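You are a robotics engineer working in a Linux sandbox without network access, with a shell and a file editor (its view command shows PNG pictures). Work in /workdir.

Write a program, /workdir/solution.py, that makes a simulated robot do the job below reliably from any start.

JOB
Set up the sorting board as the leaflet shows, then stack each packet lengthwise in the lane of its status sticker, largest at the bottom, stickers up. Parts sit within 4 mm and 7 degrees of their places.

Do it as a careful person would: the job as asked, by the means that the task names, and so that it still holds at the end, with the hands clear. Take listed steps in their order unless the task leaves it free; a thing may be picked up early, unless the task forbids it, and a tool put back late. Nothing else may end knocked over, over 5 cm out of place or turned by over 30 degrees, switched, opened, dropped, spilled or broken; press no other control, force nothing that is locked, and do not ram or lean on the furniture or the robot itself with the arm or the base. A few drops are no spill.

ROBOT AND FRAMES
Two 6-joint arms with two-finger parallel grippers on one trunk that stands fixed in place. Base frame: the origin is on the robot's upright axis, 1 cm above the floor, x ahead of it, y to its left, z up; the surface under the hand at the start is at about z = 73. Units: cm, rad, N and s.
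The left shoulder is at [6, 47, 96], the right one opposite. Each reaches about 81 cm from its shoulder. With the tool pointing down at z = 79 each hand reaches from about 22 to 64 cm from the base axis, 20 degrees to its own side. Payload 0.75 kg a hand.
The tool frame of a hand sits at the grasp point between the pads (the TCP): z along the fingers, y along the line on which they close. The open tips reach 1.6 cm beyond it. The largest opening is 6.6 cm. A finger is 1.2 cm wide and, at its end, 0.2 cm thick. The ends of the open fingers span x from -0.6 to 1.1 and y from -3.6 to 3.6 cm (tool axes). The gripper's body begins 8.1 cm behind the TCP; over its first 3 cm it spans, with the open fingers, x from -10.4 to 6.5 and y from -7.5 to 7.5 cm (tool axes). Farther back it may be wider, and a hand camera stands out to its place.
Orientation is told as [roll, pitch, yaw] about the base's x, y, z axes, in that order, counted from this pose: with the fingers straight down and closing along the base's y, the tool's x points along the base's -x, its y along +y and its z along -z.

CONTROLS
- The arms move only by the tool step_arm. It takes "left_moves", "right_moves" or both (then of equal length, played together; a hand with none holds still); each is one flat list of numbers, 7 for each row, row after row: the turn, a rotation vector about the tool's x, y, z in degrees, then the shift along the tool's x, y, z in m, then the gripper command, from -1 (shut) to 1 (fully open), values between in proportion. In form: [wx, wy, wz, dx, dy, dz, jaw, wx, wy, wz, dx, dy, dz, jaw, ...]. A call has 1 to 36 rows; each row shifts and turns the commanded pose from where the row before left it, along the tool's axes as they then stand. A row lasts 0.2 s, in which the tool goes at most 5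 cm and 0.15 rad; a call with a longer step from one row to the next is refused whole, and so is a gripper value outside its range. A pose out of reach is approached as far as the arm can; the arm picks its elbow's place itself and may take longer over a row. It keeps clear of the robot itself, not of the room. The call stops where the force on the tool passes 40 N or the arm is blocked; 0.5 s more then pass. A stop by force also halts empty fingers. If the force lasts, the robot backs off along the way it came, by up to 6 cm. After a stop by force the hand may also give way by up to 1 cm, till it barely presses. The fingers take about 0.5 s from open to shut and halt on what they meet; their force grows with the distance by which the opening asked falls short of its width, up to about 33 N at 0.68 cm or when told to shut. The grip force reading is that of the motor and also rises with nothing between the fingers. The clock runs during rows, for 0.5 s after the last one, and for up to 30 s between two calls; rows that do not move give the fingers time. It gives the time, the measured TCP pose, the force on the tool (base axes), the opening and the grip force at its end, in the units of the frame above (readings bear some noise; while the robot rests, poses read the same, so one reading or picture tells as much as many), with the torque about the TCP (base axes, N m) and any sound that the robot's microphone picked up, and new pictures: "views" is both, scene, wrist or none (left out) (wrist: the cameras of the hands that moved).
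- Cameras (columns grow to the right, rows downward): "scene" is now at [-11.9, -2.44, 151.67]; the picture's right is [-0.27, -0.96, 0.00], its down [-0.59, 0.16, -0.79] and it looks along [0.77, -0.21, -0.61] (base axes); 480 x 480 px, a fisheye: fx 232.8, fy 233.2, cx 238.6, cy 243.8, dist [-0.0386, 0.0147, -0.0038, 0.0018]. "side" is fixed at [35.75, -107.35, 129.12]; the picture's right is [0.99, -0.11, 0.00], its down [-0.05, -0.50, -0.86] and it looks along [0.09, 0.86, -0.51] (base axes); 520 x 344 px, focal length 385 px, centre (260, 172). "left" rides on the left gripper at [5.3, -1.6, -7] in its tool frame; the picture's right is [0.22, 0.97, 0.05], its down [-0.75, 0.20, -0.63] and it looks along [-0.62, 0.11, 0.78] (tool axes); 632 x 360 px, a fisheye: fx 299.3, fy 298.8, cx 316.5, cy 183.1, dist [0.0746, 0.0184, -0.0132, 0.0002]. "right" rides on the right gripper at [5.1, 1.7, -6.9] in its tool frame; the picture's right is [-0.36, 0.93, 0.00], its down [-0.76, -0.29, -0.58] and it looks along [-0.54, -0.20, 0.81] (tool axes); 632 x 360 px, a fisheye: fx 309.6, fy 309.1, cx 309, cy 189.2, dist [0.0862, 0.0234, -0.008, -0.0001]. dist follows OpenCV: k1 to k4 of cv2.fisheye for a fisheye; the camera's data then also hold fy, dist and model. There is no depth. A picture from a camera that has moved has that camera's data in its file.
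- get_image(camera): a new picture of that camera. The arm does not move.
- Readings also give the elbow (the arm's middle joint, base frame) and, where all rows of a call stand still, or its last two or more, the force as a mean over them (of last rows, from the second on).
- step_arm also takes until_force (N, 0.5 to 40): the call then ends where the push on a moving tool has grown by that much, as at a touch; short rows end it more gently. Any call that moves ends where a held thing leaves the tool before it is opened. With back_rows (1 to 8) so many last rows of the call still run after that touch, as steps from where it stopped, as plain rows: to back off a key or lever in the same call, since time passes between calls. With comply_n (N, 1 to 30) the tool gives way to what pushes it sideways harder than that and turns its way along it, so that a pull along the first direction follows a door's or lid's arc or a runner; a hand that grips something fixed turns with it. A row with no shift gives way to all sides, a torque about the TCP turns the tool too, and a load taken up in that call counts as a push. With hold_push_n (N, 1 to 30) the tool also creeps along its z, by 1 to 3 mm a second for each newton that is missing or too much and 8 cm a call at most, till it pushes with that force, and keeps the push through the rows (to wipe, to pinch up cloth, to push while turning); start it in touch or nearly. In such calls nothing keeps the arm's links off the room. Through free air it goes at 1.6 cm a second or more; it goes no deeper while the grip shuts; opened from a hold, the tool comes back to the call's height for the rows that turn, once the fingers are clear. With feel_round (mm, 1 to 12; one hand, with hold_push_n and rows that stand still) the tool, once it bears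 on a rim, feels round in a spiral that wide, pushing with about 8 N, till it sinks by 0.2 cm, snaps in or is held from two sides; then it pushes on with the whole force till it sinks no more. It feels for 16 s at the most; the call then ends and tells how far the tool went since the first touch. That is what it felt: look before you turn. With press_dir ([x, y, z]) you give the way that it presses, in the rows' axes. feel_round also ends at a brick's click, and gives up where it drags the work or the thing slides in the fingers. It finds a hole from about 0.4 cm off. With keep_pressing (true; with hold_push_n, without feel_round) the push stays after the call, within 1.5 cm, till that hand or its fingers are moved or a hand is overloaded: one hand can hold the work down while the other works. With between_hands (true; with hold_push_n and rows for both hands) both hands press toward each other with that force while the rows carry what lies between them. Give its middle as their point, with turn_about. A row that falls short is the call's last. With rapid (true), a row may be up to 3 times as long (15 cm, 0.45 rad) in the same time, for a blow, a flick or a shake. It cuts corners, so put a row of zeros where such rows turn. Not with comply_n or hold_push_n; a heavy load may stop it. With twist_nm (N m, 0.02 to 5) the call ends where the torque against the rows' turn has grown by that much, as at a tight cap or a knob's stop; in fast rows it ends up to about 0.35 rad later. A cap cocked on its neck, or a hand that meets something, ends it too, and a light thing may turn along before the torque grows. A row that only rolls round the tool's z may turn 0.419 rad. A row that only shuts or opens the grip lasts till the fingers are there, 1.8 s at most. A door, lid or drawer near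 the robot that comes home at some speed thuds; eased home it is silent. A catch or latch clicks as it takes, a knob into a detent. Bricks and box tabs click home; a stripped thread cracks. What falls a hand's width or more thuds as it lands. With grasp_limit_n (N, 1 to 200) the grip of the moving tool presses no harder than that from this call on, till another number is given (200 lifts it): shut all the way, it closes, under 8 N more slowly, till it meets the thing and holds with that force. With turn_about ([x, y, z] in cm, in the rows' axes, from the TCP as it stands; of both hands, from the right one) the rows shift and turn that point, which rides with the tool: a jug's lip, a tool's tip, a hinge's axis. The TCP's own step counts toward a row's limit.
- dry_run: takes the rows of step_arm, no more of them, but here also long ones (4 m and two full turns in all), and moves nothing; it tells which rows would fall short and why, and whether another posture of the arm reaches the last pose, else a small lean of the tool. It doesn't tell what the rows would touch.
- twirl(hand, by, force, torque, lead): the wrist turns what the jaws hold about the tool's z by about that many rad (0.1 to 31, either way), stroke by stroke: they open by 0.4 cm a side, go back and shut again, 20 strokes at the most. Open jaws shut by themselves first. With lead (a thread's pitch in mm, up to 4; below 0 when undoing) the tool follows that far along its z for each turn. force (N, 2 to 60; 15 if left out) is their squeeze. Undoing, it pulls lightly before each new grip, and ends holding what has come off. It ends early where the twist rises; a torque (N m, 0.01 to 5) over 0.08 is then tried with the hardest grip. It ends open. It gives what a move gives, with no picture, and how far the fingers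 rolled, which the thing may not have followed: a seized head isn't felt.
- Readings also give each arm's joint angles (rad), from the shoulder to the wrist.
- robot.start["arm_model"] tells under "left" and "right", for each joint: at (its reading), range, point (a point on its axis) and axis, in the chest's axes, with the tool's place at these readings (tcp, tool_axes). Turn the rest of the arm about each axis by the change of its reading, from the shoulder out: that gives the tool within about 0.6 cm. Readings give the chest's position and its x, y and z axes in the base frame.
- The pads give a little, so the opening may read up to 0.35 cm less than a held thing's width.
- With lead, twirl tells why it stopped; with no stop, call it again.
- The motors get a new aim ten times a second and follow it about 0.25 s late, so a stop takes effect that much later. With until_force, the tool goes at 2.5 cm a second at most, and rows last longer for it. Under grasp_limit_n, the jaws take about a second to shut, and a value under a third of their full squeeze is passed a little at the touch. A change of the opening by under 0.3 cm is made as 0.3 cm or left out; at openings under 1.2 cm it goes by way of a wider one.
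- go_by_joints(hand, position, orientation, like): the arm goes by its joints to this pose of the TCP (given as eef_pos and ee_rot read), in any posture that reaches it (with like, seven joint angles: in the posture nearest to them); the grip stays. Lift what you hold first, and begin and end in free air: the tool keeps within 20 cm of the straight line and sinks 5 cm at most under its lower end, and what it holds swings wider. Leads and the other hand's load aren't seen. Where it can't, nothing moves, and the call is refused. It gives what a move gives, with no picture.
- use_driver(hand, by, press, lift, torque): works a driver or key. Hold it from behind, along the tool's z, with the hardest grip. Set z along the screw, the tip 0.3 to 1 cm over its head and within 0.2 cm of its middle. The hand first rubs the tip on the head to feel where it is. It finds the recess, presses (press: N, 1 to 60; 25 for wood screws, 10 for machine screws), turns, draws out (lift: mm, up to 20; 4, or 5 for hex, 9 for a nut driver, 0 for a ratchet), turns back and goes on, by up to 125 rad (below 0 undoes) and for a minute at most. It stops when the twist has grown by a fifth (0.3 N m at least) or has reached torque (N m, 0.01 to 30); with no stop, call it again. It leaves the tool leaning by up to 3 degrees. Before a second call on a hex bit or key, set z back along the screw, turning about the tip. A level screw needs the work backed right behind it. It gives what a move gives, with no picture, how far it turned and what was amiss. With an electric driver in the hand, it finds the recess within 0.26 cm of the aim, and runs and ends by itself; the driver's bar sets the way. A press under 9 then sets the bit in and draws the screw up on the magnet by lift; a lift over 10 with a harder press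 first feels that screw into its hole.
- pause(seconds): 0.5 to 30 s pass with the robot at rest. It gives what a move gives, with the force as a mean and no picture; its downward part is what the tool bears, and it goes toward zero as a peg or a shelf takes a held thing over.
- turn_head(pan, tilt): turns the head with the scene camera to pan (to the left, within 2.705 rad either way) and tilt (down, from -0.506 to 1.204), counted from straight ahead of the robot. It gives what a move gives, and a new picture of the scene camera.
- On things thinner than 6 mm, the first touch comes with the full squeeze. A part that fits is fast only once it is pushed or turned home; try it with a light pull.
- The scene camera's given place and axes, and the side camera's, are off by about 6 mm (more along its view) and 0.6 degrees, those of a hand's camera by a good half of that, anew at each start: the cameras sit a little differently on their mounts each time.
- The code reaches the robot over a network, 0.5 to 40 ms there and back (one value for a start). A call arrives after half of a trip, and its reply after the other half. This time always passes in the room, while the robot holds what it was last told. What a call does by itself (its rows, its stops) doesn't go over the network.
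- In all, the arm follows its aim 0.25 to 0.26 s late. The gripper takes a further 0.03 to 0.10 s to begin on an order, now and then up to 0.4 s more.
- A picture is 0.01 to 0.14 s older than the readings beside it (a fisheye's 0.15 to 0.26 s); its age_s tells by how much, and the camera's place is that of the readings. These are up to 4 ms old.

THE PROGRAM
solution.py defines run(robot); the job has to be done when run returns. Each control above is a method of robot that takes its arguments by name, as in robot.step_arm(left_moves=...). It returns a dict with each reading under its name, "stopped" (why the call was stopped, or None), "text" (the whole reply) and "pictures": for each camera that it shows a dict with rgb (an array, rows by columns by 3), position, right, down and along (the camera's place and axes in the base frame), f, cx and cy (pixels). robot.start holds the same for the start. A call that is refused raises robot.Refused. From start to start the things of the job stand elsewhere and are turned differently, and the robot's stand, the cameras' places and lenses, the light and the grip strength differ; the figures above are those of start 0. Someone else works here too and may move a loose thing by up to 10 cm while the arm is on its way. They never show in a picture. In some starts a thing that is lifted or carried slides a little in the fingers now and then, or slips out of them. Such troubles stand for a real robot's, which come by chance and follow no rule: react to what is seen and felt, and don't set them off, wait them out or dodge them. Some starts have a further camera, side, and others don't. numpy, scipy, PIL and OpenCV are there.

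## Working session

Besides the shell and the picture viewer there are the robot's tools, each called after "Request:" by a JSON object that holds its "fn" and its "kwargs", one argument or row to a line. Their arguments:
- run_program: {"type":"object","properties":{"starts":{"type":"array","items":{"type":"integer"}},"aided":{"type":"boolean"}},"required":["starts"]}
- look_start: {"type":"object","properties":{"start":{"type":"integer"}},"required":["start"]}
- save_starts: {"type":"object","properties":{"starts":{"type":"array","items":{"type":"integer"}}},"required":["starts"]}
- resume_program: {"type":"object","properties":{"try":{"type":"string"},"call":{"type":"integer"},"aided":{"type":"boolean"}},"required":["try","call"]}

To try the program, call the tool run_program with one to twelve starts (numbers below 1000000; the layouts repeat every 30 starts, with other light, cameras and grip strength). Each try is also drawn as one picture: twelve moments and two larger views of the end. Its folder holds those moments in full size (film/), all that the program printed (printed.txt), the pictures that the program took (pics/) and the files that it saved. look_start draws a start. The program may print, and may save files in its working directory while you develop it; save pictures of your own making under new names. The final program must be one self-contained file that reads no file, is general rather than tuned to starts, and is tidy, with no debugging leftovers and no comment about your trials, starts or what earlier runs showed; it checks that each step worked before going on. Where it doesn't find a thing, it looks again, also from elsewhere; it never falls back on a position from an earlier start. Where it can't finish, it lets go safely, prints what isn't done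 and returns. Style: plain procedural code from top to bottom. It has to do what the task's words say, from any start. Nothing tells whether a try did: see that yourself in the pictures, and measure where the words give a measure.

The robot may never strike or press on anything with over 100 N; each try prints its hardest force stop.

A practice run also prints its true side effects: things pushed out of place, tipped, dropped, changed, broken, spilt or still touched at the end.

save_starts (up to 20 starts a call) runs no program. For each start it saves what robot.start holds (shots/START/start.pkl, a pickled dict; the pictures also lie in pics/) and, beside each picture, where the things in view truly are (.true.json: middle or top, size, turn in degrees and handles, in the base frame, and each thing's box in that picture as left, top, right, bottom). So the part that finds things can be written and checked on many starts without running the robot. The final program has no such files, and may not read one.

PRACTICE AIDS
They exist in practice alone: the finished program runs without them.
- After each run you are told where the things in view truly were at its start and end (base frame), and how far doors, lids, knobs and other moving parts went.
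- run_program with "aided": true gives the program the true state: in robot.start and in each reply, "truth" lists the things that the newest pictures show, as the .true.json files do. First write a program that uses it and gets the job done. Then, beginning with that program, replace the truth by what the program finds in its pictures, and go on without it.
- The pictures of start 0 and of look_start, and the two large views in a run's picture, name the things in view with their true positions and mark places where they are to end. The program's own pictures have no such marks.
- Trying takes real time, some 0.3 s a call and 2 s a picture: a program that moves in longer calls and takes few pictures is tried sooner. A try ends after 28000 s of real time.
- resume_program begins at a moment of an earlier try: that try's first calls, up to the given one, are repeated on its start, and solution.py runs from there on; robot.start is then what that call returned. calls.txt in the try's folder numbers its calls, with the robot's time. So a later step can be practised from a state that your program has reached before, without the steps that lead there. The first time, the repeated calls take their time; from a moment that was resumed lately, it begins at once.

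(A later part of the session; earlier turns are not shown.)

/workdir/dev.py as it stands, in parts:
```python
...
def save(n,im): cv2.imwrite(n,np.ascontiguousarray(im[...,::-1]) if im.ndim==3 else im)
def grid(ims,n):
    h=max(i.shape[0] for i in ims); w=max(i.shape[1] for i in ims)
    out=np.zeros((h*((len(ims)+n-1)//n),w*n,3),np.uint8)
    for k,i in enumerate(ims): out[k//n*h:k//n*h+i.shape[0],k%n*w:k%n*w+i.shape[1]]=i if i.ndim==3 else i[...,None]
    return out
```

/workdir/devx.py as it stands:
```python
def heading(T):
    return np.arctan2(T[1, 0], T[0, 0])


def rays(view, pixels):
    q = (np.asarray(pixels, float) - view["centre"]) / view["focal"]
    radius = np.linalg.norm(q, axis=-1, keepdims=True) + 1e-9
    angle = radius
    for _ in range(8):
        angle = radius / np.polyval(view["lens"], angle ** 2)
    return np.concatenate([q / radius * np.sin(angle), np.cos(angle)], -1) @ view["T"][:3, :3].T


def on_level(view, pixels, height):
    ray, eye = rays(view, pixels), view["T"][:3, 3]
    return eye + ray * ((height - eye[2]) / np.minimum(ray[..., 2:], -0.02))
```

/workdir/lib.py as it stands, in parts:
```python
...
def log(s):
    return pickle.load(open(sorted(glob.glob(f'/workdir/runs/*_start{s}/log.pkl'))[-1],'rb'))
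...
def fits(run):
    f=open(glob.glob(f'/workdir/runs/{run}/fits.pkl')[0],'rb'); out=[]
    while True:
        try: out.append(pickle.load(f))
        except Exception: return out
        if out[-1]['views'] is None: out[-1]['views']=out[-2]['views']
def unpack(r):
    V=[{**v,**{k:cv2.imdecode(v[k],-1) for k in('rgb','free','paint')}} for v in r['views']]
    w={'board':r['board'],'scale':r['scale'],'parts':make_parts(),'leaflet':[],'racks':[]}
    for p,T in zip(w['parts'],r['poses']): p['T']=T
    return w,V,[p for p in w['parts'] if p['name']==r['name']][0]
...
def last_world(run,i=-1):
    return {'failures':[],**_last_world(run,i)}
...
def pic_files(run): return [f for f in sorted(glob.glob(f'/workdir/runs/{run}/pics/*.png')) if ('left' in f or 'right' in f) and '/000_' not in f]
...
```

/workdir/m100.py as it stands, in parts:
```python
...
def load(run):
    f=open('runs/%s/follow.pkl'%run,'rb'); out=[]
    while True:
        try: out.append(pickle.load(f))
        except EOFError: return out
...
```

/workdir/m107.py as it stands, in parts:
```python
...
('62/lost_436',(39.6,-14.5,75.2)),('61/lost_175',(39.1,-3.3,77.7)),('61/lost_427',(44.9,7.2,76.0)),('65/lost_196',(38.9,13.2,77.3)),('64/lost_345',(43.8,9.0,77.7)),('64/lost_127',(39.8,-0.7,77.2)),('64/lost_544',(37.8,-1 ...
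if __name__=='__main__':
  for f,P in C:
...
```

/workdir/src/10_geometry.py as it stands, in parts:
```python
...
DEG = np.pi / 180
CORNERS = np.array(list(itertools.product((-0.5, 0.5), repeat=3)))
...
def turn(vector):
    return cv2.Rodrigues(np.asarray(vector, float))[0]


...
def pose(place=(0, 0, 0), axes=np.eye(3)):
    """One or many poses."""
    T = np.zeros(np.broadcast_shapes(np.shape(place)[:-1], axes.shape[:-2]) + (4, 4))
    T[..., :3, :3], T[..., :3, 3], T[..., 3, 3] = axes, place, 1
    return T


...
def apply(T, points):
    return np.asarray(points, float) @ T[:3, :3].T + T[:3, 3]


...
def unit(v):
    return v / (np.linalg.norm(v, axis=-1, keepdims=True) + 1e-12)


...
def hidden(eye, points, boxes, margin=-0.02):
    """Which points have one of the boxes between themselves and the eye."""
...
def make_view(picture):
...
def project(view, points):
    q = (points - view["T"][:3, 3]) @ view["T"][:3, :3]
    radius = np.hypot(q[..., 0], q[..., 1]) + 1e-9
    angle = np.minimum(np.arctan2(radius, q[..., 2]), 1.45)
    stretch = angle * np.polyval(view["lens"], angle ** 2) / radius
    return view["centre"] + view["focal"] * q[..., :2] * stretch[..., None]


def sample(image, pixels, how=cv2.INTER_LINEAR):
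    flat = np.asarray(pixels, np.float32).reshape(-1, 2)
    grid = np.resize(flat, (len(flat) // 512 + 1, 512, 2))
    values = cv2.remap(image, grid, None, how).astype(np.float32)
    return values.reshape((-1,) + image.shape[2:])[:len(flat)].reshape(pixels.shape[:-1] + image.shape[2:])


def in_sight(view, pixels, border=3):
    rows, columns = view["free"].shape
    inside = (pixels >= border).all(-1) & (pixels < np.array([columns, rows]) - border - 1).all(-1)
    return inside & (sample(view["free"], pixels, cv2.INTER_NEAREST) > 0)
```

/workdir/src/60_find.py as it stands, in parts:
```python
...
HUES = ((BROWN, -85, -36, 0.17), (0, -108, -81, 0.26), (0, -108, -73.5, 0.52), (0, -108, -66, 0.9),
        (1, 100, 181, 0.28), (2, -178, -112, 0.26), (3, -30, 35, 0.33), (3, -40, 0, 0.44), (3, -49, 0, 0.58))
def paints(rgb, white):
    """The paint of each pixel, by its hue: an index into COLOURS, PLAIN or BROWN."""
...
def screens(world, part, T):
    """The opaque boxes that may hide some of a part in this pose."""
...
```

```bash
cd /workdir && cat lib.py; ls runs/037_start79/pics | head -70 | grep png | tr '\n' ' '; cat src/27_parts.py | sed -n 1,75p
```

```text
import glob as _g
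for _f in sorted(_g.glob('/workdir/src/[0-9]*.py')): exec(compile(open(_f).read(),_f,'exec'))
exec(open('/workdir/devx.py').read())
from dev import truth,start,save,grid
import pickle,json,glob,time
np.set_printoptions(precision=3,suppress=True,linewidth=170)
def draw(view,items,s=2,flip=True,gamma=0.7,label=None):
    im=(255*(view['rgb']/255)**gamma).astype(np.uint8); im[view['free']==0]//=np.array([1,2,2],np.uint8)
    im=cv2.resize(im,None,fx=s,fy=s,interpolation=cv2.INTER_CUBIC)
    for px,col in items:
        for u in (px+.5)*s-.5:
            u=np.round(u).astype(int)
            if 0<=u[0]<im.shape[1] and 0<=u[1]<im.shape[0]: im[u[1]:u[1]+1+(s>1),u[0]:u[0]+1+(s>1)]=col
    im=np.ascontiguousarray(im[::-1,::-1]) if flip else im
    if label: cv2.putText(im,label,(5,18),0,0.55,(255,255,0),2)
    return im
def plane(view,T,x0,x1,y0,y1,res,scale=1):
    a,b=np.meshgrid(np.arange(x1,x0,-res),np.arange(y1,y0,-res),indexing='ij')
    px=project(view,apply(T,np.stack([a,b,a*0],-1)*scale))
    return sample(view['rgb'],px,cv2.INTER_CUBIC),in_sight(view,px)
def log(s):
    return pickle.load(open(sorted(glob.glob(f'/workdir/runs/*_start{s}/log.pkl'))[-1],'rb'))
def prep(s):
    L=log(s); w=L['w']; V=L['views']+L['cal']
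    g=apply(w['board'],np.stack(np.meshgrid(np.linspace(-6,6,8),np.linspace(-18,16,20),[0]),-1).reshape(-1,3))
    for h in HANDS:
        c=np.median([np.median(sample(v['rgb'],project(v,g))[in_sight(v,project(v,g))],0) for v in L['cal'] if v['hand']==h],0)
        w['arms'][h]['white']=c
        for v in V+L['leaf']:
            if v['hand']==h: v['paint']=paints(v['rgb'],c)
    return L,w,V
def fits(run):
    f=open(glob.glob(f'/workdir/runs/{run}/fits.pkl')[0],'rb'); out=[]
    while True:
        try: out.append(pickle.load(f))
        except Exception: return out
        if out[-1]['views'] is None: out[-1]['views']=out[-2]['views']
def unpack(r):
    V=[{**v,**{k:cv2.imdecode(v[k],-1) for k in('rgb','free','paint')}} for v in r['views']]
    w={'board':r['board'],'scale':r['scale'],'parts':make_parts(),'leaflet':[],'racks':[]}
    for p,T in zip(w['parts'],r['poses']): p['T']=T
    return w,V,[p for p in w['parts'] if p['name']==r['name']][0]
def overlay(w,v,p,Ts,label,size=(420,300),zoom=None):
    px=[edges_in_view(v,p['edges'],T,w['scale'],p['opaque'],screens(w,p,T))[2] for T in Ts]
    a=project(v,apply(Ts[-1],p['edges'][:,:3]*w['scale'])); a=np.clip(a,0,[631,359]); c=(a.min(0)+a.max(0))/2; z=zoom or min(4,*(np.array(size)/(np.ptp(a,axis=0)+30)))
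    M=np.array([[-z,0,size[0]/2+z*c[0]],[0,-z,size[1]/2+z*c[1]]]); im=(255*(v['rgb']/255)**.7).astype(np.uint8); im[v['free']==0]//=np.array([1,2,2],np.uint8)
    im=cv2.warpAffine(im,M,size,flags=cv2.INTER_CUBIC)
    for q,col in zip(px[::-1],[(255,0,255),(0,255,255)]):
        for u in np.round(q@M[:,:2].T+M[:,2]).astype(int):
            if 0<=u[0]<size[0] and 0<=u[1]<size[1]: im[u[1]:u[1]+2,u[0]:u[0]+2]=col
    cv2.putText(im,label,(4,16),0,0.5,(255,255,0),2); return im
def stream(f):
    f=open(f,'rb'); out=[]
    while True:
        try: out.append(pickle.load(f))
        except Exception: return out
def last_world(run,i=-1):
    return {'failures':[],**_last_world(run,i)}
def _last_world(run,i=-1):
    w=pickle.load(open(sorted(glob.glob(f'/workdir/runs/{run}/ck_*.pkl'),key=lambda f:float(f.split('ck_')[1][:-4]))[i],'rb'))
    for p,q in zip(w['parts'],make_parts()): p.update({k:v for k,v in q.items() if k not in p or k in('edges','skin','boxes','opaque','rests')})
    return w
def pic_view(w,f,opening=WIDE):
    h=f.split('_')[-1][:-4]; a=w['arms'][h]; d=json.load(open(f[:-3]+'json')); v=make_view({**d,'rgb':cv2.imread(f)[:,:,::-1]})
    v.update(hand=h,read=solve(h,v['T']@inverse(a['mounted'])),opening=opening,paint=paints(v['rgb'],a['white']),file=f.split('/')[-1])
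    return locate_view(a,v)
def pic_files(run): return [f for f in sorted(glob.glob(f'/workdir/runs/{run}/pics/*.png')) if ('left' in f or 'right' in f) and '/000_' not in f]
def lost_case(f):
    L=pickle.load(open('/workdir/runs/'+f+'.pkl','rb')); w=L['w']; V=[{**v,**{k:cv2.imdecode(v[k],-1) for k in('rgb','free')}} for v in L['views']]
    for v in V: v['paint']=paints(v['rgb'],w['arms'][v['hand']]['white'])
    for p,q in zip(w['parts'],make_parts()): p.update({k:v for k,v in q.items() if k not in p or k in('edges','skin','boxes','opaque','rests')})
    return L,w,V
def crop(v,P,size=(400,260),half=11,label='',marks=()):
    c=project(v,np.array(P,float)); z=size[0]/2/(half*v['focal'][0]/np.linalg.norm(v['T'][:3,3]-P))
    M=np.array([[-z,0,size[0]/2+z*c[0]],[0,-z,size[1]/2+z*c[1]]]); im=(255*(v['rgb']/255)**.7).astype(np.uint8)
    im=cv2.warpAffine(im,M,size,flags=cv2.INTER_CUBIC)
    for q,col in zip(marks,[(255,0,255),(0,255,255),(255,255,0)]):
        for u in np.round(q@M[:,:2].T+M[:,2]).astype(int):
            if 0<=u[0]<size[0] and 0<=u[1]<size[1]: im[u[1]:u[1]+2,u[0]:u[0]+2]=col
    cv2.putText(im,label,(4,16),0,0.5,(255,255,0),2); return im
def seeing(V,P,n):
    P=np.array(P,float); Q=P+CORNERS*[10,10,2]
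    return sorted(V,key=lambda v:-in_sight(v,project(v,Q)).mean()**2/np.linalg.norm(v['T'][:3,3]-P))[:n]
000_left.png 000_right.png 000_scene.png 000_side.png 007_scene.png 009_scene.png 012_right.png 014_right.png 017_right.png 020_right.png 024_right.png 029_right.png 033_right.png 037_right.png 041_right.png 044_right.png 049_left.png 051_left.png 054_left.png 057_left.png 061_left.png 065_left.png 068_left.png 070_left.png 073_left.png 075_left.png 080_left.png 082_left.png 085_left.png 087_left.png 089_left.png 092_left.png 094_left.png 096_left.png 099_left.png COLOURS = ("yellow", "blue", "green", "red")
PLAIN, BROWN = 4, 5
# Width, length and height of each packet, and the skew in degrees of its label and of its sticker.
PACKETS = {"large": {"yellow": (5.5, 13.4, 4.2, 1.0, -2.0), "blue": (5.3, 12.8, 4.6, -0.8, 0.9),
                     "green": (5.6, 12.5, 4.4, -1.7, 3.2), "red": (5.4, 13.1, 4.8, -0.5, -0.4)},
           "medium": {"yellow": (4.9, 10.4, 3.4, 0.9, -1.9), "green": (5.0, 9.5, 3.6, -1.7, 3.0),
                      "red": (4.8, 10.1, 4.0, 1.3, -3.3)},
           "small": {"yellow": (4.3, 7.5, 2.6, 0.7, -0.6), "blue": (4.1, 7.0, 3.0, -1.4, 1.1),
                     "green": (4.4, 6.6, 2.8, -1.2, 0.5), "red": (4.2, 7.2, 3.2, 0.3, -0.6)}}
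SIGN_SIZE, DIVIDER_SIZE = (0.5, 6.4, 5.8), (2.4, 17.7, 5.0)
FOOT_LENGTH, FOOT_TOP, SHEET, RACK_PLATE = 15.2, 0.27, 0.3, 0.5
HALF_TURN = pose(axes=turn(np.pi * Z))
FACES_DOWN = [np.eye(3)] + [turn(a * DEG) for a in (90 * Y, -90 * Y, 180 * Y, 90 * X, -90 * X)]


# A part's frame lies in the middle of its underside, with y along its length. Its skin has one
# row for each sample: place (3), outward normal (3), paint, and a weight that is negative for
# samples beside the part, where that paint should not be seen.

def outline(x, y0, y1, z, inside=0):
    """Edges of a level rectangle whose inside is brighter (1), darker (-1) or either (0)."""
    points = np.array([(-x, y0, z), (x, y0, z), (x, y1, z), (-x, y1, z)])
    return [line(a, b, inside * np.cross(Z, b - a), 0.3) for a, b in zip(points, np.roll(points, -1, 0))]


def box_edges(size):
    x, y, z = np.array(size) * [0.5, 0.5, 1]
    uprights = [line((a, b, 0), (a, b, z), step=0.3) for a in (x, -x) for b in (y, -y)]
    return outline(x, -y, y, 0) + outline(x, -y, y, z) + uprights


def box_skin(size, paint):
    rows, half = [], np.array(size) / 2
    for normal in (X, Y, Z, -X, -Y, -Z):
        span = np.maximum(half - 0.8, 0) * (normal == 0)
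        for offset in itertools.product(*(np.linspace(-s, s, int(s / 0.55) + 1) for s in span)):
            place = offset + half * (normal + Z)
            if paint(place, normal) is not None:
                rows.append([*place, *normal, paint(place, normal), 1 if paint(place, normal) < PLAIN else 0.4])
                outward = np.sign(offset) * np.isclose(np.abs(offset), span)
                if outward.any() and paint(place, normal) != PLAIN:
                    rows.append([*(place + 1.4 * outward), *normal, paint(place, normal), -0.8 * rows[-1][-1]])
    return np.array(rows)


def make_part(name, kind, colour, size, shown, edges, skin):
    """A part is a box of some size; its rounded corners show the edges of a box that is a little smaller."""
    return {"name": name, "kind": kind, "colour": colour, "size": np.array(size), "rests": FACES_DOWN,
            "boxes": [(pose(size[2] / 2 * Z), np.array(size))], "opaque": [(pose(shown[2] / 2 * Z), np.array(shown))],
            "edges": np.concatenate(edges), "skin": skin, "T": None, "lost_at": None, "missed_in": None, "seat": None,
            "step": None, "tries": 0, "accepted": False, "nudged": np.zeros(3)}


def make_packet(grade, colour):
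    """A carton with a label and a sticker on top, and a tag of the sticker's colour on each end."""
    (width, length, height, label_skew, sticker_skew), code = PACKETS[grade][colour], COLOURS.index(colour)
    size, label, sticker = (width, length, height), length / 2 - 0.46, min(length / 2 - 0.4, 3.65)

    def paint(place, normal):
        if normal[2] > 0:
            return code if place[1] < 0.5 + sticker - length / 2 else PLAIN if place[1] > 0 else BROWN
        return None if normal[1] else BROWN

    def patch(middle, span, skew, inside):
        rows = np.concatenate(outline(width / 2 - 0.38, -span / 2, span / 2, height - 0.1, inside))
        return (rows.reshape(-1, 3) @ turn(skew * DEG * Z).T).reshape(-1, 9) + middle * np.eye(9)[1]

    shown = np.subtract(size, (0.13, 0.15, 0.26))
    edges = box_edges(shown) + [patch((length - label) / 2 - 0.37, label, label_skew, 1),
                                patch((sticker - length) / 2 + 0.487, sticker, sticker_skew, 0)]
    tags = [[x, end * length / 2, 0.45 * height, 0, end, 0, code, 1] for end in (1, -1) for x in (-1, -0.3, 0.3, 1)]
    skin = np.r_[box_skin(size, paint), tags]
    return make_part(f"{grade} {colour} packet", "packet", colour, size, shown, edges, skin)
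```

```bash
cd /workdir && grep -n '"white"' src/*.py; cat > m127.py <<'E'
from lib import *
F=[f for f in pic_files('037_start79') if 'right' in f]
P=np.array([57.2,-38.1,77.2]); out=[]
for f in F[:40]:
    d=json.load(open(f[:-3]+'json')); v=make_view({**d,'rgb':cv2.imread(f)[:,:,::-1]})
    if in_sight(v,project(v,P),30) and np.linalg.norm(v['T'][:3,3]-P)<45:
        c=project(v,P); z=2.2; M=np.array([[-z,0,160+z*c[0]],[0,-z,110+z*c[1]]]); im=cv2.warpAffine(v['rgb'],M,(320,220)); cv2.putText(im,f[-13:-4],(4,16),0,.5,(255,255,0),2); out.append(im)
print(len(out)); save('a',grid(out[:12],4))
E
python3 m127.py; grep -n "def save" -A5 dev.py
```

```text
src/40_motion.py:20:            "white": np.ones(3), "miss": np.zeros(6)}
src/50_calibrate.py:11:                paint=paints(view["rgb"], arm["white"]))
src/50_calibrate.py:164:    arm["white"] = np.median(np.concatenate(seen), 0)
src/50_calibrate.py:166:        view["paint"] = paints(view["rgb"], arm["white"])
13
21:def save(n,im): cv2.imwrite(n,np.ascontiguousarray(im[...,::-1]) if im.ndim==3 else im)
22-def grid(ims,n):
23-    h=max(i.shape[0] for i in ims); w=max(i.shape[1] for i in ims)
24-    out=np.zeros((h*((len(ims)+n-1)//n),w*n,3),np.uint8)
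25-    for k,i in enumerate(ims): out[k//n*h:k//n*h+i.shape[0],k%n*w:k%n*w+i.shape[1]]=i if i.ndim==3 else i[...,None]
26-    return outTraceback (most recent call last):
  File "/workdir/m127.py", line 8, in <module>
    print(len(out)); save('a',grid(out[:12],4))
                     ~~~~^^^^^^^^^^^^^^^^^^^^^^
  File "/workdir/dev.py", line 21, in save
    def save(n,im): cv2.imwrite(n,np.ascontiguousarray(im[...,::-1]) if im.ndim==3 else im)
                    ~~~~~~~~~~~^^^^^^^^^^^^^^^^^^^^^^^^^^^^^^^^^^^^^^^^^^^^^^^^^^^^^^^^^^^^
cv2.error: OpenCV(4.12.0) /io/opencv/modules/imgcodecs/src/loadsave.cpp:1051: error: (-2:Unspecified error) could not find a writer for the specified extension in function 'imwrite_'
```

```bash
cd /workdir && sed -i "s/save('a'/save('v\/a.png'/" m127.py && python3 m127.py; sed -n 1,30p src/50_calibrate.py; sed -n 150,234p src/50_calibrate.py
```

```text
13
# ---------------------------------------------------------------- looking and calibrating

SIGHT = np.array([-0.37, 0, 0.93])
# The board's place, turn and scale, then for each arm its joints' offsets and its camera's place and turn.
UNCERTAINTIES = np.r_[2, 2, 1, 0.04, 0.03, ([0.012] * 3 + [0.06] * 3 + [0.4] * 3 + [0.005] * 3) * 2]


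def hand_view(world, arm):
    view = make_view(world["robot"].get_image(camera=arm["hand"])["pictures"][arm["hand"]])
    view.update(hand=arm["hand"], read=joints(world, arm) - arm["offsets"], opening=opening(world, arm),
                paint=paints(view["rgb"], arm["white"]))
    return locate_view(arm, view)


def locate_view(arm, view):
    view["T"], view["free"] = arm["camera"], np.ones_like(view["free"])
    blank_out(view, finger_pieces(view["opening"]), 3)
    view["T"] = chain(arm["hand"], view["read"] + arm["offsets"])[0] @ arm["camera"]
    return view


def head_view(world, pan, tilt):
    world["reading"] = world["robot"].turn_head(pan=pan, tilt=tilt)
    world["reading"] = world["robot"].pause(seconds=0.5)
    return make_view(world["robot"].get_image(camera="scene")["pictures"]["scene"])


def find_board(view):
    """Fits the board in a picture of the head: a bright floor between two dark rails."""
    x, y = np.meshgrid(np.arange(20, 95, 0.5), np.arange(-75, 75, 0.5), indexing="ij")
            misfit = calibrate(world)
            good = sum(m < 5 for m, s in zip(misfit, world["sightings"]) if s["hand"] == arm["hand"]) - 1
        if good >= 9:
            break
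        nearest = np.minimum(nearest, np.linalg.norm(postures - postures[index], axis=1))
        index = nearest.argmax()
    sight_fingers(world, arm, views)
    return views if good >= 5 else []


def balance_white(world, arm, views):
    """Takes the board's floor for white, and reads the views' paints anew."""
    floor = apply(world["board"], [(x, y, 0) for x in range(-6, 7, 2) for y in range(-18, 17, 2)])
    seen = [sample(view["rgb"], project(view, floor))[in_sight(view, project(view, floor))] for view in views]
    arm["white"] = np.median(np.concatenate(seen), 0)
    for view in views:
        view["paint"] = paints(view["rgb"], arm["white"])


def survey(world, arm, spots, times, most):
    """Takes pictures until the hand's camera has seen each spot that many times."""
    poses, sees = viewpoints(world, arm, spots, (27, 40), 300, 30), []
    for T in poses:
        view = imagined_view(arm, T)
        ray = view["T"][:3, 3] - spots
        sees.append(in_sight(view, project(view, spots), 10) & (unit(ray)[:, 2] > 0.6))
    wanted, chosen, fresh = np.full(len(spots), float(times)), [], np.ones(len(poses))
    while len(poses) and len(chosen) < most and (np.dot(sees, wanted) * fresh).max() > 0.01 * len(spots):
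        index = np.argmax(np.dot(sees, wanted ** 2) * fresh)
        chosen.append(poses[index])
        wanted = np.maximum(wanted - sees[index], 0)
        fresh *= np.linalg.norm((poses - poses[index])[:, :3] @ arm["camera"][:, 3], axis=1) > 7
    views = []
    for T in in_order(world, arm, chosen):
        travel(world, arm, T)
        views.append(hand_view(world, arm))
    return views


def table_spots(world):
    return apply(world["board"], [(x, y, 2) for x in range(-30, 25, 3) for y in range(-57, 58, 3)
                                  if abs(y) > 20 or x < 10])


def survey_table(world):
    spots, views = table_spots(world), []
    for hand, arm in world["arms"].items():
        park(world, world["arms"][OTHER[hand]])
        views += survey(world, arm, spots[spots[:, 1] * SIDE[hand] > -2], 4, 12)
    return views


def get_bearings(world):
    """Finds the board and calibrates both arms on it. Gives the views, or none if that failed."""
    for arm in world["arms"].values():
        arm.update(offsets=np.zeros(6), camera=arm["mounted"])
        park(world, arm)
    for pan, tilt in ((0, 0.9), (0.3, 0.8), (-0.3, 1.0)):
        fit = find_board(head_view(world, pan, tilt))
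        if fit["support"] > 0.4:
            break
    else:
        return []
    world.update(board=fit["T"], scale=fit["scale"], first_board=(fit["T"], fit["scale"]), sightings=[],
                 calibration=np.zeros(len(UNCERTAINTIES)),
                 leaflet=placed(LEAFLET_BOXES, leaflet_behind(fit["T"] @ pose(-2.5 * X)), 1.3))
    views = []
    for arm in sorted(world["arms"].values(), key=lambda arm: -SIDE[arm["hand"]] * fit["T"][1, 3]):
        taken = [locate_view(arm, view) for view in calibrate_arm(world, arm)]
        if not taken:
            return []
        balance_white(world, arm, taken)
        views += taken
        park(world, arm)
    return [locate_view(world["arms"][view["hand"]], view) for view in views]


def make_world(robot):
    world = {"robot": robot, "reading": robot.start, "board": pose((55, 0, 75)), "scale": 1.0, "parts": make_parts(),
             "leaflet": [], "racks": [], "table": None, "order": None, "surveyed": False, "failures": [],
             "random": np.random.default_rng(1)}
    world["arms"] = {hand: make_arm(world, hand) for hand in HANDS}
    return world
```

View /workdir/v/a.png

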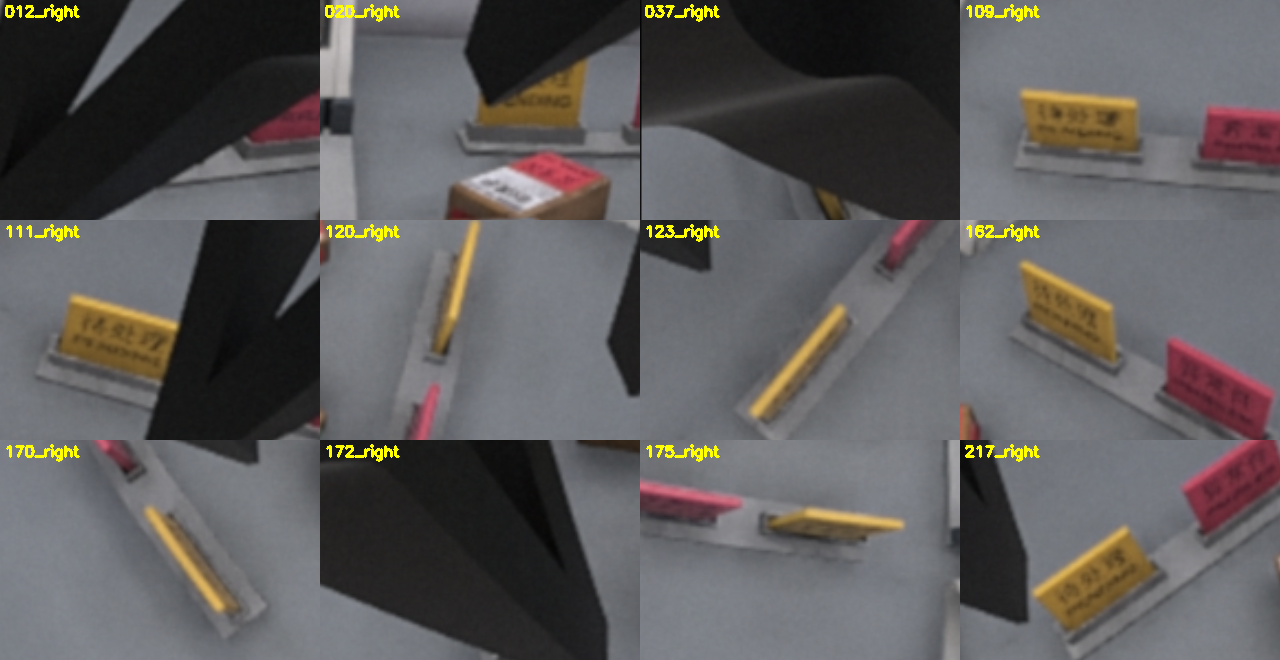

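```bash
cd /workdir && cat > m127.py <<'E'
from lib import *
F=[f for f in pic_files('037_start79') if 'right' in f]
B=pose((51.3,-6.9,74.7),turn(-4*DEG*Z)); floor=apply(B,[(x,y,0) for x in range(-4,5,2) for y in range(-14,15,2)])
V=[make_view({**json.load(open(f[:-3]+'json')),'rgb':cv2.imread(f)[:,:,::-1]}) for f in F[:40]]
white=np.median(np.concatenate([sample(v['rgb'],project(v,floor))[in_sight(v,project(v,floor))] for v in V[:10]]),0); print(white)
out=[]
for f,v in zip(F,V):
    if f[-13:-10] in('109','111','162'):
        r,g,b=np.moveaxis(np.log(cv2.GaussianBlur(v['rgb'],(0,0),.8)*(white.mean()/white)+8),-1,0); hue,depth=np.arctan2(b-g,r-g)/DEG,np.hypot(r-g,b-g)
        p=paints(v['rgb'],white); col=np.array([(255,255,0),(0,100,255),(0,200,0),(255,0,0),(128,128,128),(120,70,20)],np.uint8)
        H=np.histogram2d(depth.ravel(),hue.ravel(),[np.arange(0,1.5,.0125),np.arange(-120,0,1.)])[0]; H=cv2.resize(np.uint8(np.clip(np.log1p(H)*50,0,255)),(360,360),interpolation=0)[...,None].repeat(3,2)
        for _,lo,hi,le in HUES[:4]: cv2.rectangle(H,(int((lo+120)*3),int(le*240)),(int((hi+120)*3),360),(255,255,0) if _==0 else (200,100,0),1)
        out.append(np.hstack([cv2.resize(v['rgb'],(460,262)),cv2.resize(col[p],(460,262)),cv2.resize(H,(360,262))]))
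save('v/a.png',np.vstack(out))
E
python3 m127.py
```

```text
[155. 154. 157.]
```

View /workdir/v/a.png

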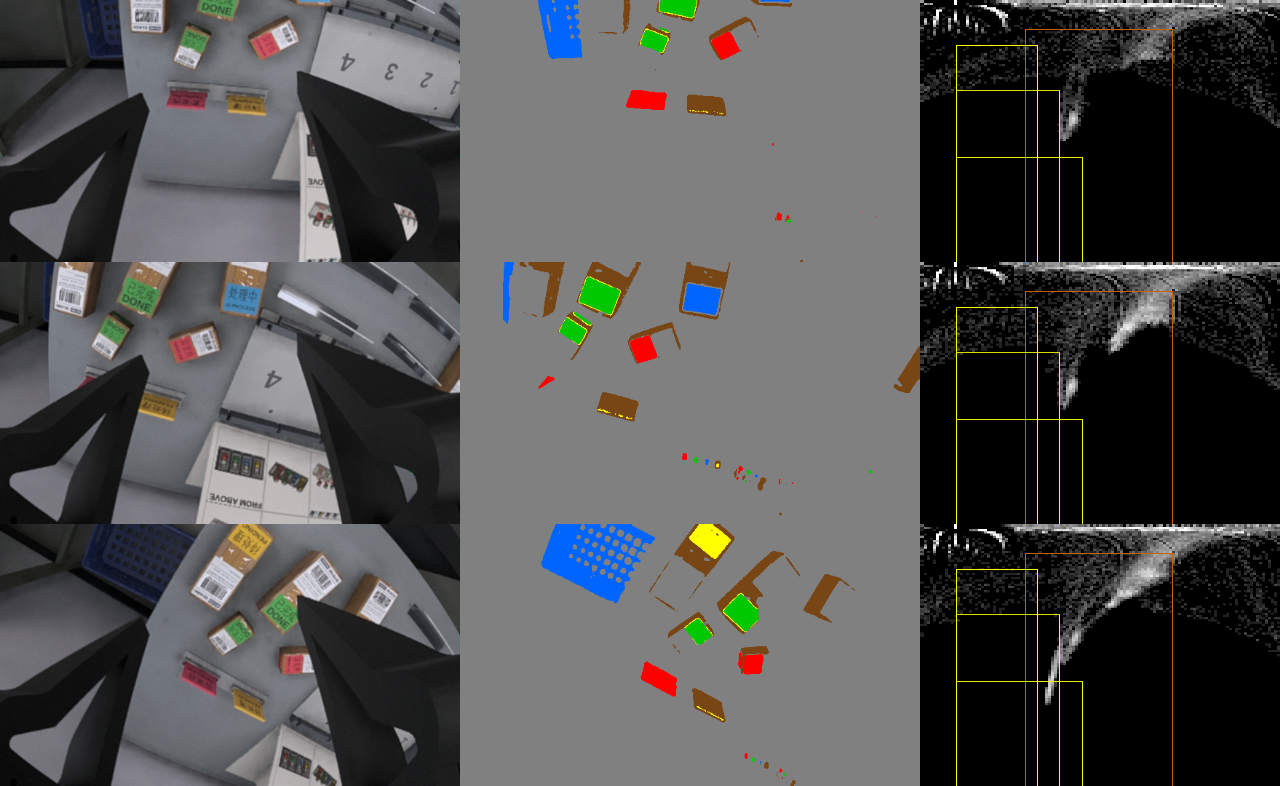

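```bash
cd /workdir; cat > m128.py <<'E'
# colour samples per run/hand/part/paint
from lib import *
import sys,os
out={}
R=[r for r in sorted(glob.glob('runs/0[23]*_start*')) if os.path.exists(r+'/fits.pkl') and os.path.exists(r+'/pics/012_left.png') or os.path.exists(r+'/fits.pkl') and os.path.exists(r+'/pics/012_right.png')]
R=[r for r in sorted(glob.glob('runs/0*_start*')) if os.path.exists(r+'/fits.pkl') and glob.glob(r+'/ck_*') and os.path.getsize(r+'/fits.pkl')>3e6]
S={}
for r in R:
    s=r.split('start')[1]
    if s not in S or os.path.getsize(r+'/fits.pkl')>os.path.getsize(S[s]+'/fits.pkl'): S[s]=r
for s,r in list(S.items())[int(sys.argv[1])::2]:
    try: W=last_world(r[5:]); F=fits(r[5:])
    except Exception as e: print(r,e); continue
    for f in F:
        if 'divider' in f['name'] or f['fit']['support']<0.6 or len(f['views'])>3: continue
        w,V,p=unpack(f); T=f['fit']['T']; sk=p['skin'][p['skin'][:,7]>0]; P=apply(T,sk[:,:3]*w['scale']); oth=screens(w,p,T)
        for v in V:
            wh=W['arms'][v['hand']]['white']; eye=v['T'][:3,3]; sp=project(v,P[:,None]+0.5*CORNERS)
            ok=((unit(eye-P)*(sk[:,3:6]@T[:3,:3].T)).sum(1)>0.35)&in_sight(v,sp).all(1)&~hidden(eye,P,oth)
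            if not ok.any(): continue
            c=sample(cv2.GaussianBlur(v['rgb'],(0,0),.8),sp[ok][:,[0,7]])*(wh.mean()/wh)
            out.setdefault((int(s),v['hand'],f['name']),[]).append(np.c_[c.reshape(-1,3),np.repeat(sk[ok][:,[6,5]],2,0)])
pickle.dump({k:np.concatenate(v).astype(np.float32) for k,v in out.items()},open('col%s.pkl'%sys.argv[1],'wb')); print(len(out),len(S))
E
(python3 m128.py 0 & python3 m128.py 1; wait)
```

```text
537 56
547 56
```

```bash
cd /workdir && cat > m129.py <<'E'
from lib import *
D={**pickle.load(open('col0.pkl','rb')),**pickle.load(open('col1.pkl','rb'))}
def hd(c):
    r,g,b=np.log(c[:,:3]+8).T; return np.arctan2(b-g,r-g)/DEG,np.hypot(r-g,b-g)
if __name__=='__main__':
  im=np.zeros((640,1280,3),np.uint8); 
  def px(h,d): return int(((h+270)%360)*4) ,int(d*400)
  for p,lo,hi,le in HUES: cv2.rectangle(im,px(lo,le),px(hi,1.6),(90,90,90),1)
  for h in range(-270,50,10): cv2.putText(im,str(h),(px(h,0)[0]-12,12),0,.35,(255,255,255),1)
  col=[(255,255,0),(0,100,255),(0,200,0),(255,0,0),(128,128,128),(190,110,40)]
  for (s,hand,name),c in D.items():
    for p in np.unique(c[:,3]).astype(int):
      for top in (0,1):
        m=(c[:,3]==p)&((c[:,4]>0)==top)
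        if m.sum()<20 or ('sign' in name and top): continue
        h,d=hd(c[m]); k=d>=np.median(d); h=(h+270)%360-270; u=px(np.median(h[k]),np.median(d[k]))
        if 'sign' in name: cv2.drawMarker(im,u,(255,255,255),cv2.MARKER_CROSS,5)
        else: cv2.circle(im,u,1+(not top),col[p],1)
  save('v/a.png',im)
E
python3 m129.py
```

```text
(no output)
```

View /workdir/v/a.png

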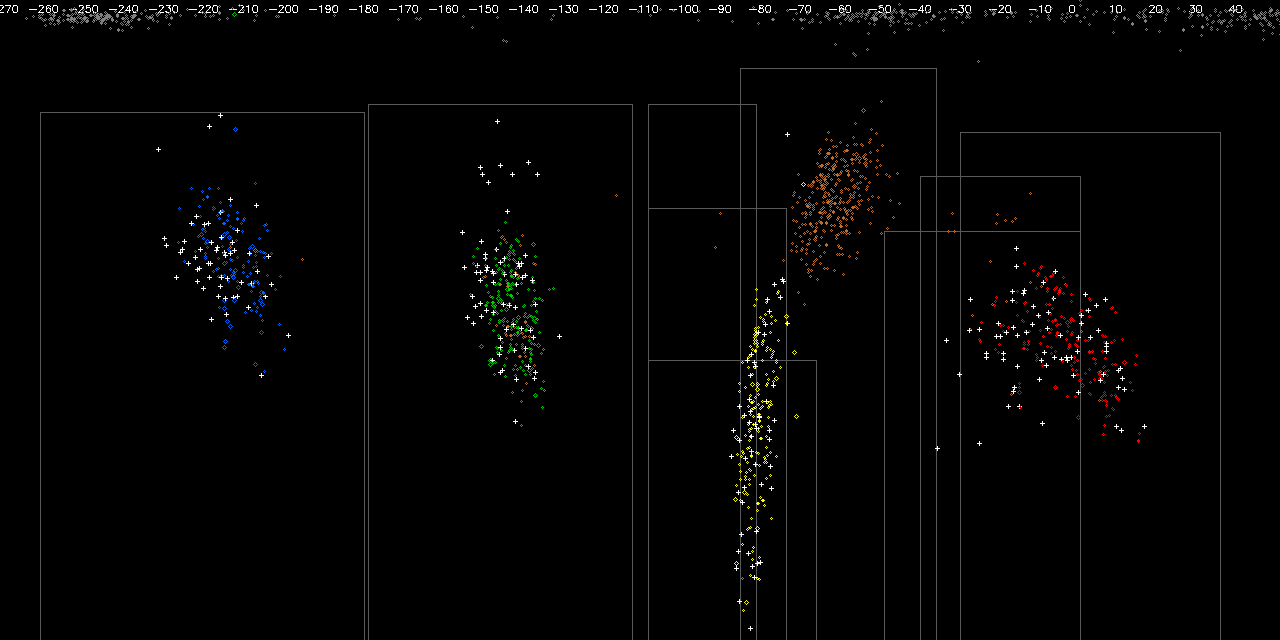

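```bash
cd /workdir && cat > m130.py <<'E'
from m129 import *
rows=[]
for s,hand in sorted({k[:2] for k in D}):
    def st(sel,p,top=None):
        c=[v[(v[:,3]==p)&((v[:,4]>0)==top)] for k,v in D.items() if k[:2]==(s,hand) and sel in k[2]]
        c=np.concatenate(c) if c else []
        if len(c)<20: return (np.nan,)*4
        h,d=hd(c); k=(d>=np.median(d))&(h>-100)&(h<-30); return np.median(h[k]),np.median(d[k]),np.percentile(h[k],10),np.percentile(d[k],90)
    rows.append([s,hand=='left',*st('yellow sign',0,False)[:2],*st('yellow packet',0,True)[:2],*st('packet',5,False),*st('packet',5,True)[:2]])
R=np.array(rows); np.set_printoptions(precision=2)
print('s hand | sign h d | sticker h d | brown side h d h10 d90 | top')
print(R[np.argsort(-np.nan_to_num(R[:,2],nan=-99))][:10]); print(R[np.argsort(np.nan_to_num(R[:,6]))][:8]); print(R[np.argsort(-np.nan_to_num(R[:,4],nan=-99))][:5])
for n,x in (('sign-brown h',R[:,2]-R[:,6]),('sticker-brown h',R[:,4]-R[:,6]),('sign/brown d',R[:,3]/R[:,7]),('st/brown d',R[:,5]/R[:,7]),('d90/d',R[:,9]/R[:,7]),('h10',R[:,8]-R[:,6])): print(n,np.nanpercentile(x,[0,3,10,50,90,97,100]))
E
python3 m130.py; cat src/62_leaflet.py | sed -n 1,51p; cat src/66_watch.py
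```

```text
# ---------------------------------------------------------------- the leaflet
# Its frame lies in the middle of its lower edge, with x up the sheet and z out of it. The plan
# is its dark picture of the finished board from above.

LEAFLET_SIZE, LEAFLET_LEAN = (28.3, 39.8), 30 * DEG
PLAN_MIDDLE, PLAN_SIZE, PLAN_LANES = np.array([6.0, -14.3, 0]), (3.95, 8.55), (2.95, 0.95, -1.05, -3.05)
LEAFLET_BOXES = [block(0, LEAFLET_SIZE[0], -LEAFLET_SIZE[1] / 2, LEAFLET_SIZE[1] / 2, -12, 0.2)]


def leaflet_edges():
    sheet = np.concatenate(outline(LEAFLET_SIZE[0] / 2, -LEAFLET_SIZE[1] / 2, LEAFLET_SIZE[1] / 2, 0, 1))[::3]
    plan = np.concatenate(outline(PLAN_SIZE[0] / 2, -PLAN_SIZE[1] / 2, PLAN_SIZE[1] / 2, 0, -1))
    sheet[:, 0] += LEAFLET_SIZE[0] / 2
    plan[:, :3] += PLAN_MIDDLE
    return np.r_[sheet, plan]


def leaflet_behind(board):
    return board @ pose((12, 0, 0.5 - PLATE), turn((LEAFLET_LEAN - np.pi / 2) * Y))


def fit_leaflet(world, views):
    """Fits the leaflet, which leans somewhere behind the board."""
    sheet, edges = leaflet_behind(world["board"]), leaflet_edges()
    points = apply(sheet, edges[:, :3])
    views = sorted(views, key=lambda view: -unit(view["T"][:3, 3] - points) @ sheet[:3, 2]
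                   @ in_sight(view, project(view, points)))[:8]
    modes = np.diag([1.0, 1.5, 0.1, 0, 0.01, 0.06, 0.04])
    return max((fit_edges(views, edges, sheet @ pose(y * Y), 1.05, modes) for y in range(-12, 13, 3)),
               key=lambda fit: fit["support"])


def read_leaflet(world, views):
    """Finds the leaflet and reads the order of the lanes from its plan. Tells whether that was clear."""
    fit, votes = fit_leaflet(world, views), np.zeros((len(LANES), len(COLOURS)))
    patch = np.array([(x, y, 0) for x in np.linspace(-0.9, 0, 7) for y in np.linspace(-0.45, 0.45, 9)])
    spots = apply(fit["T"], fit["scale"] * np.array([PLAN_MIDDLE + y * Y + patch for y in PLAN_LANES]))
    for view in views:
        if unit(view["T"][:3, 3] - spots[0, 0]) @ fit["T"][:3, 2] > 0.45:
            seen = np.where(in_sight(view, project(view, spots)), sample(view["paint"], project(view, spots), 0), PLAIN)
            votes += (seen[..., None] == np.arange(len(COLOURS))).mean(1)
            votes[:, 0] += 0.2 * (seen == BROWN).mean(1)
    lanes = range(len(LANES))
    ranking = sorted((np.prod(votes[lanes, order] + 0.1), order) for order in itertools.permutations(lanes))
    (second, _), (best, order) = ranking[-2:]
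    if fit["support"] < 0.4 or best < 10 * second:
        return False
    world.update(order=[COLOURS[i] for i in order], leaflet=placed(LEAFLET_BOXES, fit["T"], fit["scale"]))
    return True


# ---------------------------------------------------------------- keeping track of the parts

GOOD_FIT, SURE_FIT, CLEAR_FIT = 0.25, 0.33, {"divider": 0.36, "packet": 0.38, "sign": 0.47}
LYING_STILL, DISTURBED = np.diag([0.2, 0.2, 0.06, 0.005, 0.005, 0.03]), np.diag([0.6, 0.6, 0.5, 0.08, 0.08, 0.1])


def make_way(world, arm):
    park(world, partner(world, arm))


def go_to_see(world, arm, part, T):
    """Brings a free hand's camera to where it measures the part in this pose best. Tells whether it could."""
    other = partner(world, arm)
    boxes = screens(world, part, T) + placed(gripper_boxes(other, opening(world, other)), tool(world, other), 1)

    def worth(place):
        view = imagined_view(arm, place)
        _, points, _, normal, _ = edges_in_view(view, part["edges"][::2], T, world["scale"], part["opaque"], boxes)
        motion = np.einsum("nmk,nk->nm", flow(view, points, T[:3, 3], np.diag([0.1] * 3 + [0.02] * 3 + [0])), normal)
        broadside = abs(unit(view["T"][:3, 3] - T[:3, 3]) @ T[:3, 0])
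        return np.linalg.slogdet(motion.T @ motion + np.eye(7))[1] + 20 * min(broadside, 0.6)

    poses = viewpoints(world, arm, T[None, :3, 3], (18, 42), 100, 55)
    lowered = placed(arm_boxes(world, other), pose(-HOVER * Z), 1)
    poses, arm["jaw"] = poses[clearances(gripper_pieces(arm, WIDE), poses, lowered) > 3.5], WIDE
    for place in sorted(poses, key=worth, reverse=True)[:8]:
        if route(world, arm, place)[1]:
            return travel(world, arm, place)
    return False


def confirm(world, views, part, least=GOOD_FIT, any_way=False):
    """Measures a part about the pose where it is thought to be. Tells whether it is there."""
    fit = (fit_any_way if any_way else fit_part)(world, views, part, part["T"], LYING_STILL)
    if fit["score"] > least:
        part["T"] = fit["T"]
    return fit["score"] > least


def lying_on(world, part, T):
    """The other parts that are in or over the room which a part takes in this pose, the highest first."""
    points = np.concatenate([corners(box) for box in placed(part["boxes"], T, world["scale"])])
    core = apply(T, (CORNERS * np.maximum(part["size"] - 0.8, 0.1) + part["size"] * Z / 2) * world["scale"])
    rooms = np.array([core + height * Z for height in (0.4, 2.5, 5, 7.5)])
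    others = [other for other in world["parts"] if other is not part and other["T"] is not None
              and middle_of(world, other)[2] > points[:, 2].min()
              and gaps(rooms, placed(other["boxes"], other["T"], world["scale"])).min() < 0]
    return sorted(others, key=lambda other: -middle_of(world, other)[2])


def review(world, views, part):
    """Measures a part again in views that must show it. It is lost unless they clearly do, or it bears another.

    A divider's foot fits in many poses, so one that doesn't stand upright is always looked for anew.
    """
    covered = any(middle_of(world, other)[2] > middle_of(world, part)[2] + 2
                  for other in lying_on(world, part, part["T"]))
    least = GOOD_FIT if covered and part["colour"] else CLEAR_FIT[part["kind"]]
    seen = (part["colour"] or is_upright(part)) and confirm(world, views, part, least)
    if not (seen or covered):
        part.update(T=None, lost_at=part["T"][:3, 3], missed_in=part["T"])


def find_anywhere(world, views, evidence, part):
    """The pose of a packet or sign, or None: rather about where it was, or standing on the table, than fallen."""
    fits = [(find_part(world, views, evidence, part, True), SURE_FIT, 0),
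            (find_part(world, views, evidence, part), GOOD_FIT, 0.03)]
    if part["missed_in"] is not None:
        fits += [(fit_part(world, views, part, part["missed_in"], DISTURBED), SURE_FIT, 0.04),
                 (fit_part(world, views, part, part["missed_in"], LYING_STILL), GOOD_FIT, 0.07)]
    options = [(fit["rank"] + favour, fit["T"]) for fit, least, favour in fits if fit and fit["score"] > least]
    return max(options, key=lambda option: option[0], default=(0, None))[1]


def find_lost(world, views, low, high):
    """Looks for the lost parts in a region, the highest first, since it may only have hidden the others."""
    lost = [part for part in world["parts"] if part["T"] is None]
    if not lost:
        return
    evidence = gather_evidence(views, (*low[:2], table_height(world)), (*high[:2], table_height(world) + 15))
    for part in sorted(lost, key=lambda part: -np.inf if part["missed_in"] is None else -part["missed_in"][2, 3]):
        if part["missed_in"] is not None:
            part["T"] = part["missed_in"]
            review(world, views, part)
        if part["T"] is None:
            part["T"] = (find_anywhere(world, views, evidence, part) if part["colour"]
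                         else find_divider(world, views, low, high, part))


def align_on_board(world, view):
    """Corrects the camera's pose by the board, if the view shows enough of it."""
    fit = fit_board_in_view(world, view, 0.1, 0.005, kit_boxes(world)[len(BOARD_BOXES):])
    if fit["support"] > 0.55 and fit["count"] > 120:
        view["T"] = world["board"] @ inverse(fit["T"]) @ view["T"]
    return view


def look_over(world, spots, most):
    """Surveys spots with the hand on their side, checks the parts among them and looks for the lost ones."""
    views, world["surveyed"] = [], False
    for hand, arm in world["arms"].items():
        own = spots[:, 1] * SIDE[hand] > -4
        if own.mean() > 0.3:
            make_way(world, arm)
            arm["jaw"] = WIDE
            views += survey(world, arm, spots[own | (own.mean() > 0.7)], 4, most)
    views, world["surveyed"] = [align_on_board(world, view) for view in views], True
    known = [part for part in world["parts"] if part["T"] is not None]
    for part in sorted(known, key=lambda part: -middle_of(world, part)[2]):
        if np.linalg.norm((spots - middle_of(world, part))[:, :2], axis=1).min() < 2.5:
            review(world, views, part)
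    find_lost(world, views, spots.min(0) - 7, spots.max(0) + 7)


def look_around(world, place):
    steps = range(-12, 13, 3)
    look_over(world, np.array([(place[0] + x, place[1] + y, table_height(world) + 3) for x in steps for y in steps]), 6)


def search(world, part):
    """Looks for a lost part near where it was, then over the whole table."""
    if part["lost_at"] is not None:
        look_around(world, part["lost_at"])
    for side in (1, -1):
        if part["T"] is None:
            look_over(world, table_spots(world)[table_spots(world)[:, 1] * side > -3], 12)

numpy/_core/fromnumeric.py:3860: RuntimeWarning: Mean of empty slice.
  return _methods._mean(a, axis=axis, dtype=dtype,
numpy/_core/_methods.py:144: RuntimeWarning: invalid value encountered in divide
  ret = ret.dtype.type(ret / rcount)
Traceback (most recent call last):
  File "/workdir/m130.py", line 9, in <module>
    rows.append([s,hand=='left',*st('yellow sign',0,False)[:2],*st('yellow packet',0,True)[:2],*st('packet',5,False),*st('packet',5,True)[:2]])
                                                                                                ~~^^^^^^^^^^^^^^^^^^
  File "/workdir/m130.py", line 8, in st
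    h,d=hd(c); k=(d>=np.median(d))&(h>-100)&(h<-30); return np.median(h[k]),np.median(d[k]),np.percentile(h[k],10),np.percentile(d[k],90)
                                                                                            ~~~~~~~~~~~~~^^^^^^^^^
IndexError: index -1 is out of bounds for axis 0 with size 0
```

```bash
cd /workdir && sed -i 's/h,d=hd(c); k=(d>=np.median(d))&(h>-100)&(h<-30); return/h,d=hd(c); k=(d>=np.median(d))\&(h>-100)\&(h<-30); return (np.nan,)*4 if k.sum()<8 else (/; s/np.percentile(d\[k\],90)$/np.percentile(d[k],90))/' m130.py && python3 -W ignore m130.py 2>&1 | tail -32
```

```text
s hand | sign h d | sticker h d | brown side h d h10 d90 | top
[[ 57.     1.   -73.08   0.34 -78.44   0.76    nan    nan    nan    nan -59.53   0.4 ]
 [ 52.     1.   -73.15   0.81 -80.65   0.86    nan    nan    nan    nan -63.67   0.45]
 [ 71.     0.   -74.11   0.7  -82.98   1.02    nan    nan    nan    nan -66.62   0.48]
 [ 38.     0.   -74.31   0.7     nan    nan    nan    nan    nan    nan    nan    nan]
 [ 98.     1.   -74.85   0.74 -80.08   1.13    nan    nan    nan    nan -60.56   0.51]
 [ 77.     1.   -76.34   0.71 -84.15   1.13    nan    nan    nan    nan -69.52   0.56]
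 [ 58.     0.   -76.34   1.05    nan    nan    nan    nan    nan    nan    nan    nan]
 [ 40.     1.   -76.52   0.96 -82.04   1.14    nan    nan    nan    nan -64.48   0.53]
 [ 45.     0.   -77.2    1.22 -78.09   1.13    nan    nan    nan    nan -57.84   0.53]
 [ 38.     1.   -77.27   1.17    nan    nan    nan    nan    nan    nan    nan    nan]]
[[ 71.     1.   -78.4    1.   -84.47   1.15 -67.1    0.46 -68.5    0.47 -71.09   0.54]
 [ 67.     1.      nan    nan -81.37   1.09 -56.45   0.46 -59.57   0.5  -59.41   0.5 ]
 [ 68.     0.   -80.31   0.83 -75.41   0.73 -55.88   0.39 -57.78   0.4  -52.68   0.37]
 [ 68.     1.   -80.98   1.07 -77.02   0.82 -55.1    0.4  -57.12   0.44 -55.07   0.42]
 [ 70.     0.   -77.51   0.78 -79.9    0.79 -54.19   0.28 -57.6    0.28 -60.77   0.42]
 [ 67.     0.   -82.08   1.13 -77.68   1.02 -53.72   0.41 -56.54   0.43 -57.43   0.5 ]
 [  0.     1.      nan    nan    nan    nan    nan    nan    nan    nan -58.21   0.52]
 [  0.     0.      nan    nan    nan    nan    nan    nan    nan    nan -56.04   0.47]]
[[ 51.     1.      nan    nan -73.27   0.81    nan    nan    nan    nan -48.21   0.42]
 [ 36.     1.      nan    nan -74.93   0.92    nan    nan    nan    nan -53.29   0.47]
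 [ 76.     0.   -82.12   1.09 -75.41   0.85    nan    nan    nan    nan -52.92   0.43]
 [ 68.     0.   -80.31   0.83 -75.41   0.73 -55.88   0.39 -57.78   0.4  -52.68   0.37]
 [ 88.     1.      nan    nan -76.03   0.91    nan    nan    nan    nan -54.92   0.44]]
sign-brown h [-28.36 -28.06 -27.37 -24.44 -16.11 -12.74 -11.3 ]
sticker-brown h [-25.7  -25.58 -25.31 -22.94 -18.45 -17.69 -17.37]
sign/brown d [2.16 2.16 2.16 2.7  2.79 2.8  2.81]
st/brown d [1.89 1.92 1.98 2.42 2.67 2.8  2.86]
d90/d [1.02 1.02 1.02 1.04 1.09 1.11 1.11]
h10 [-3.4  -3.36 -3.26 -2.42 -1.65 -1.47 -1.39]
```

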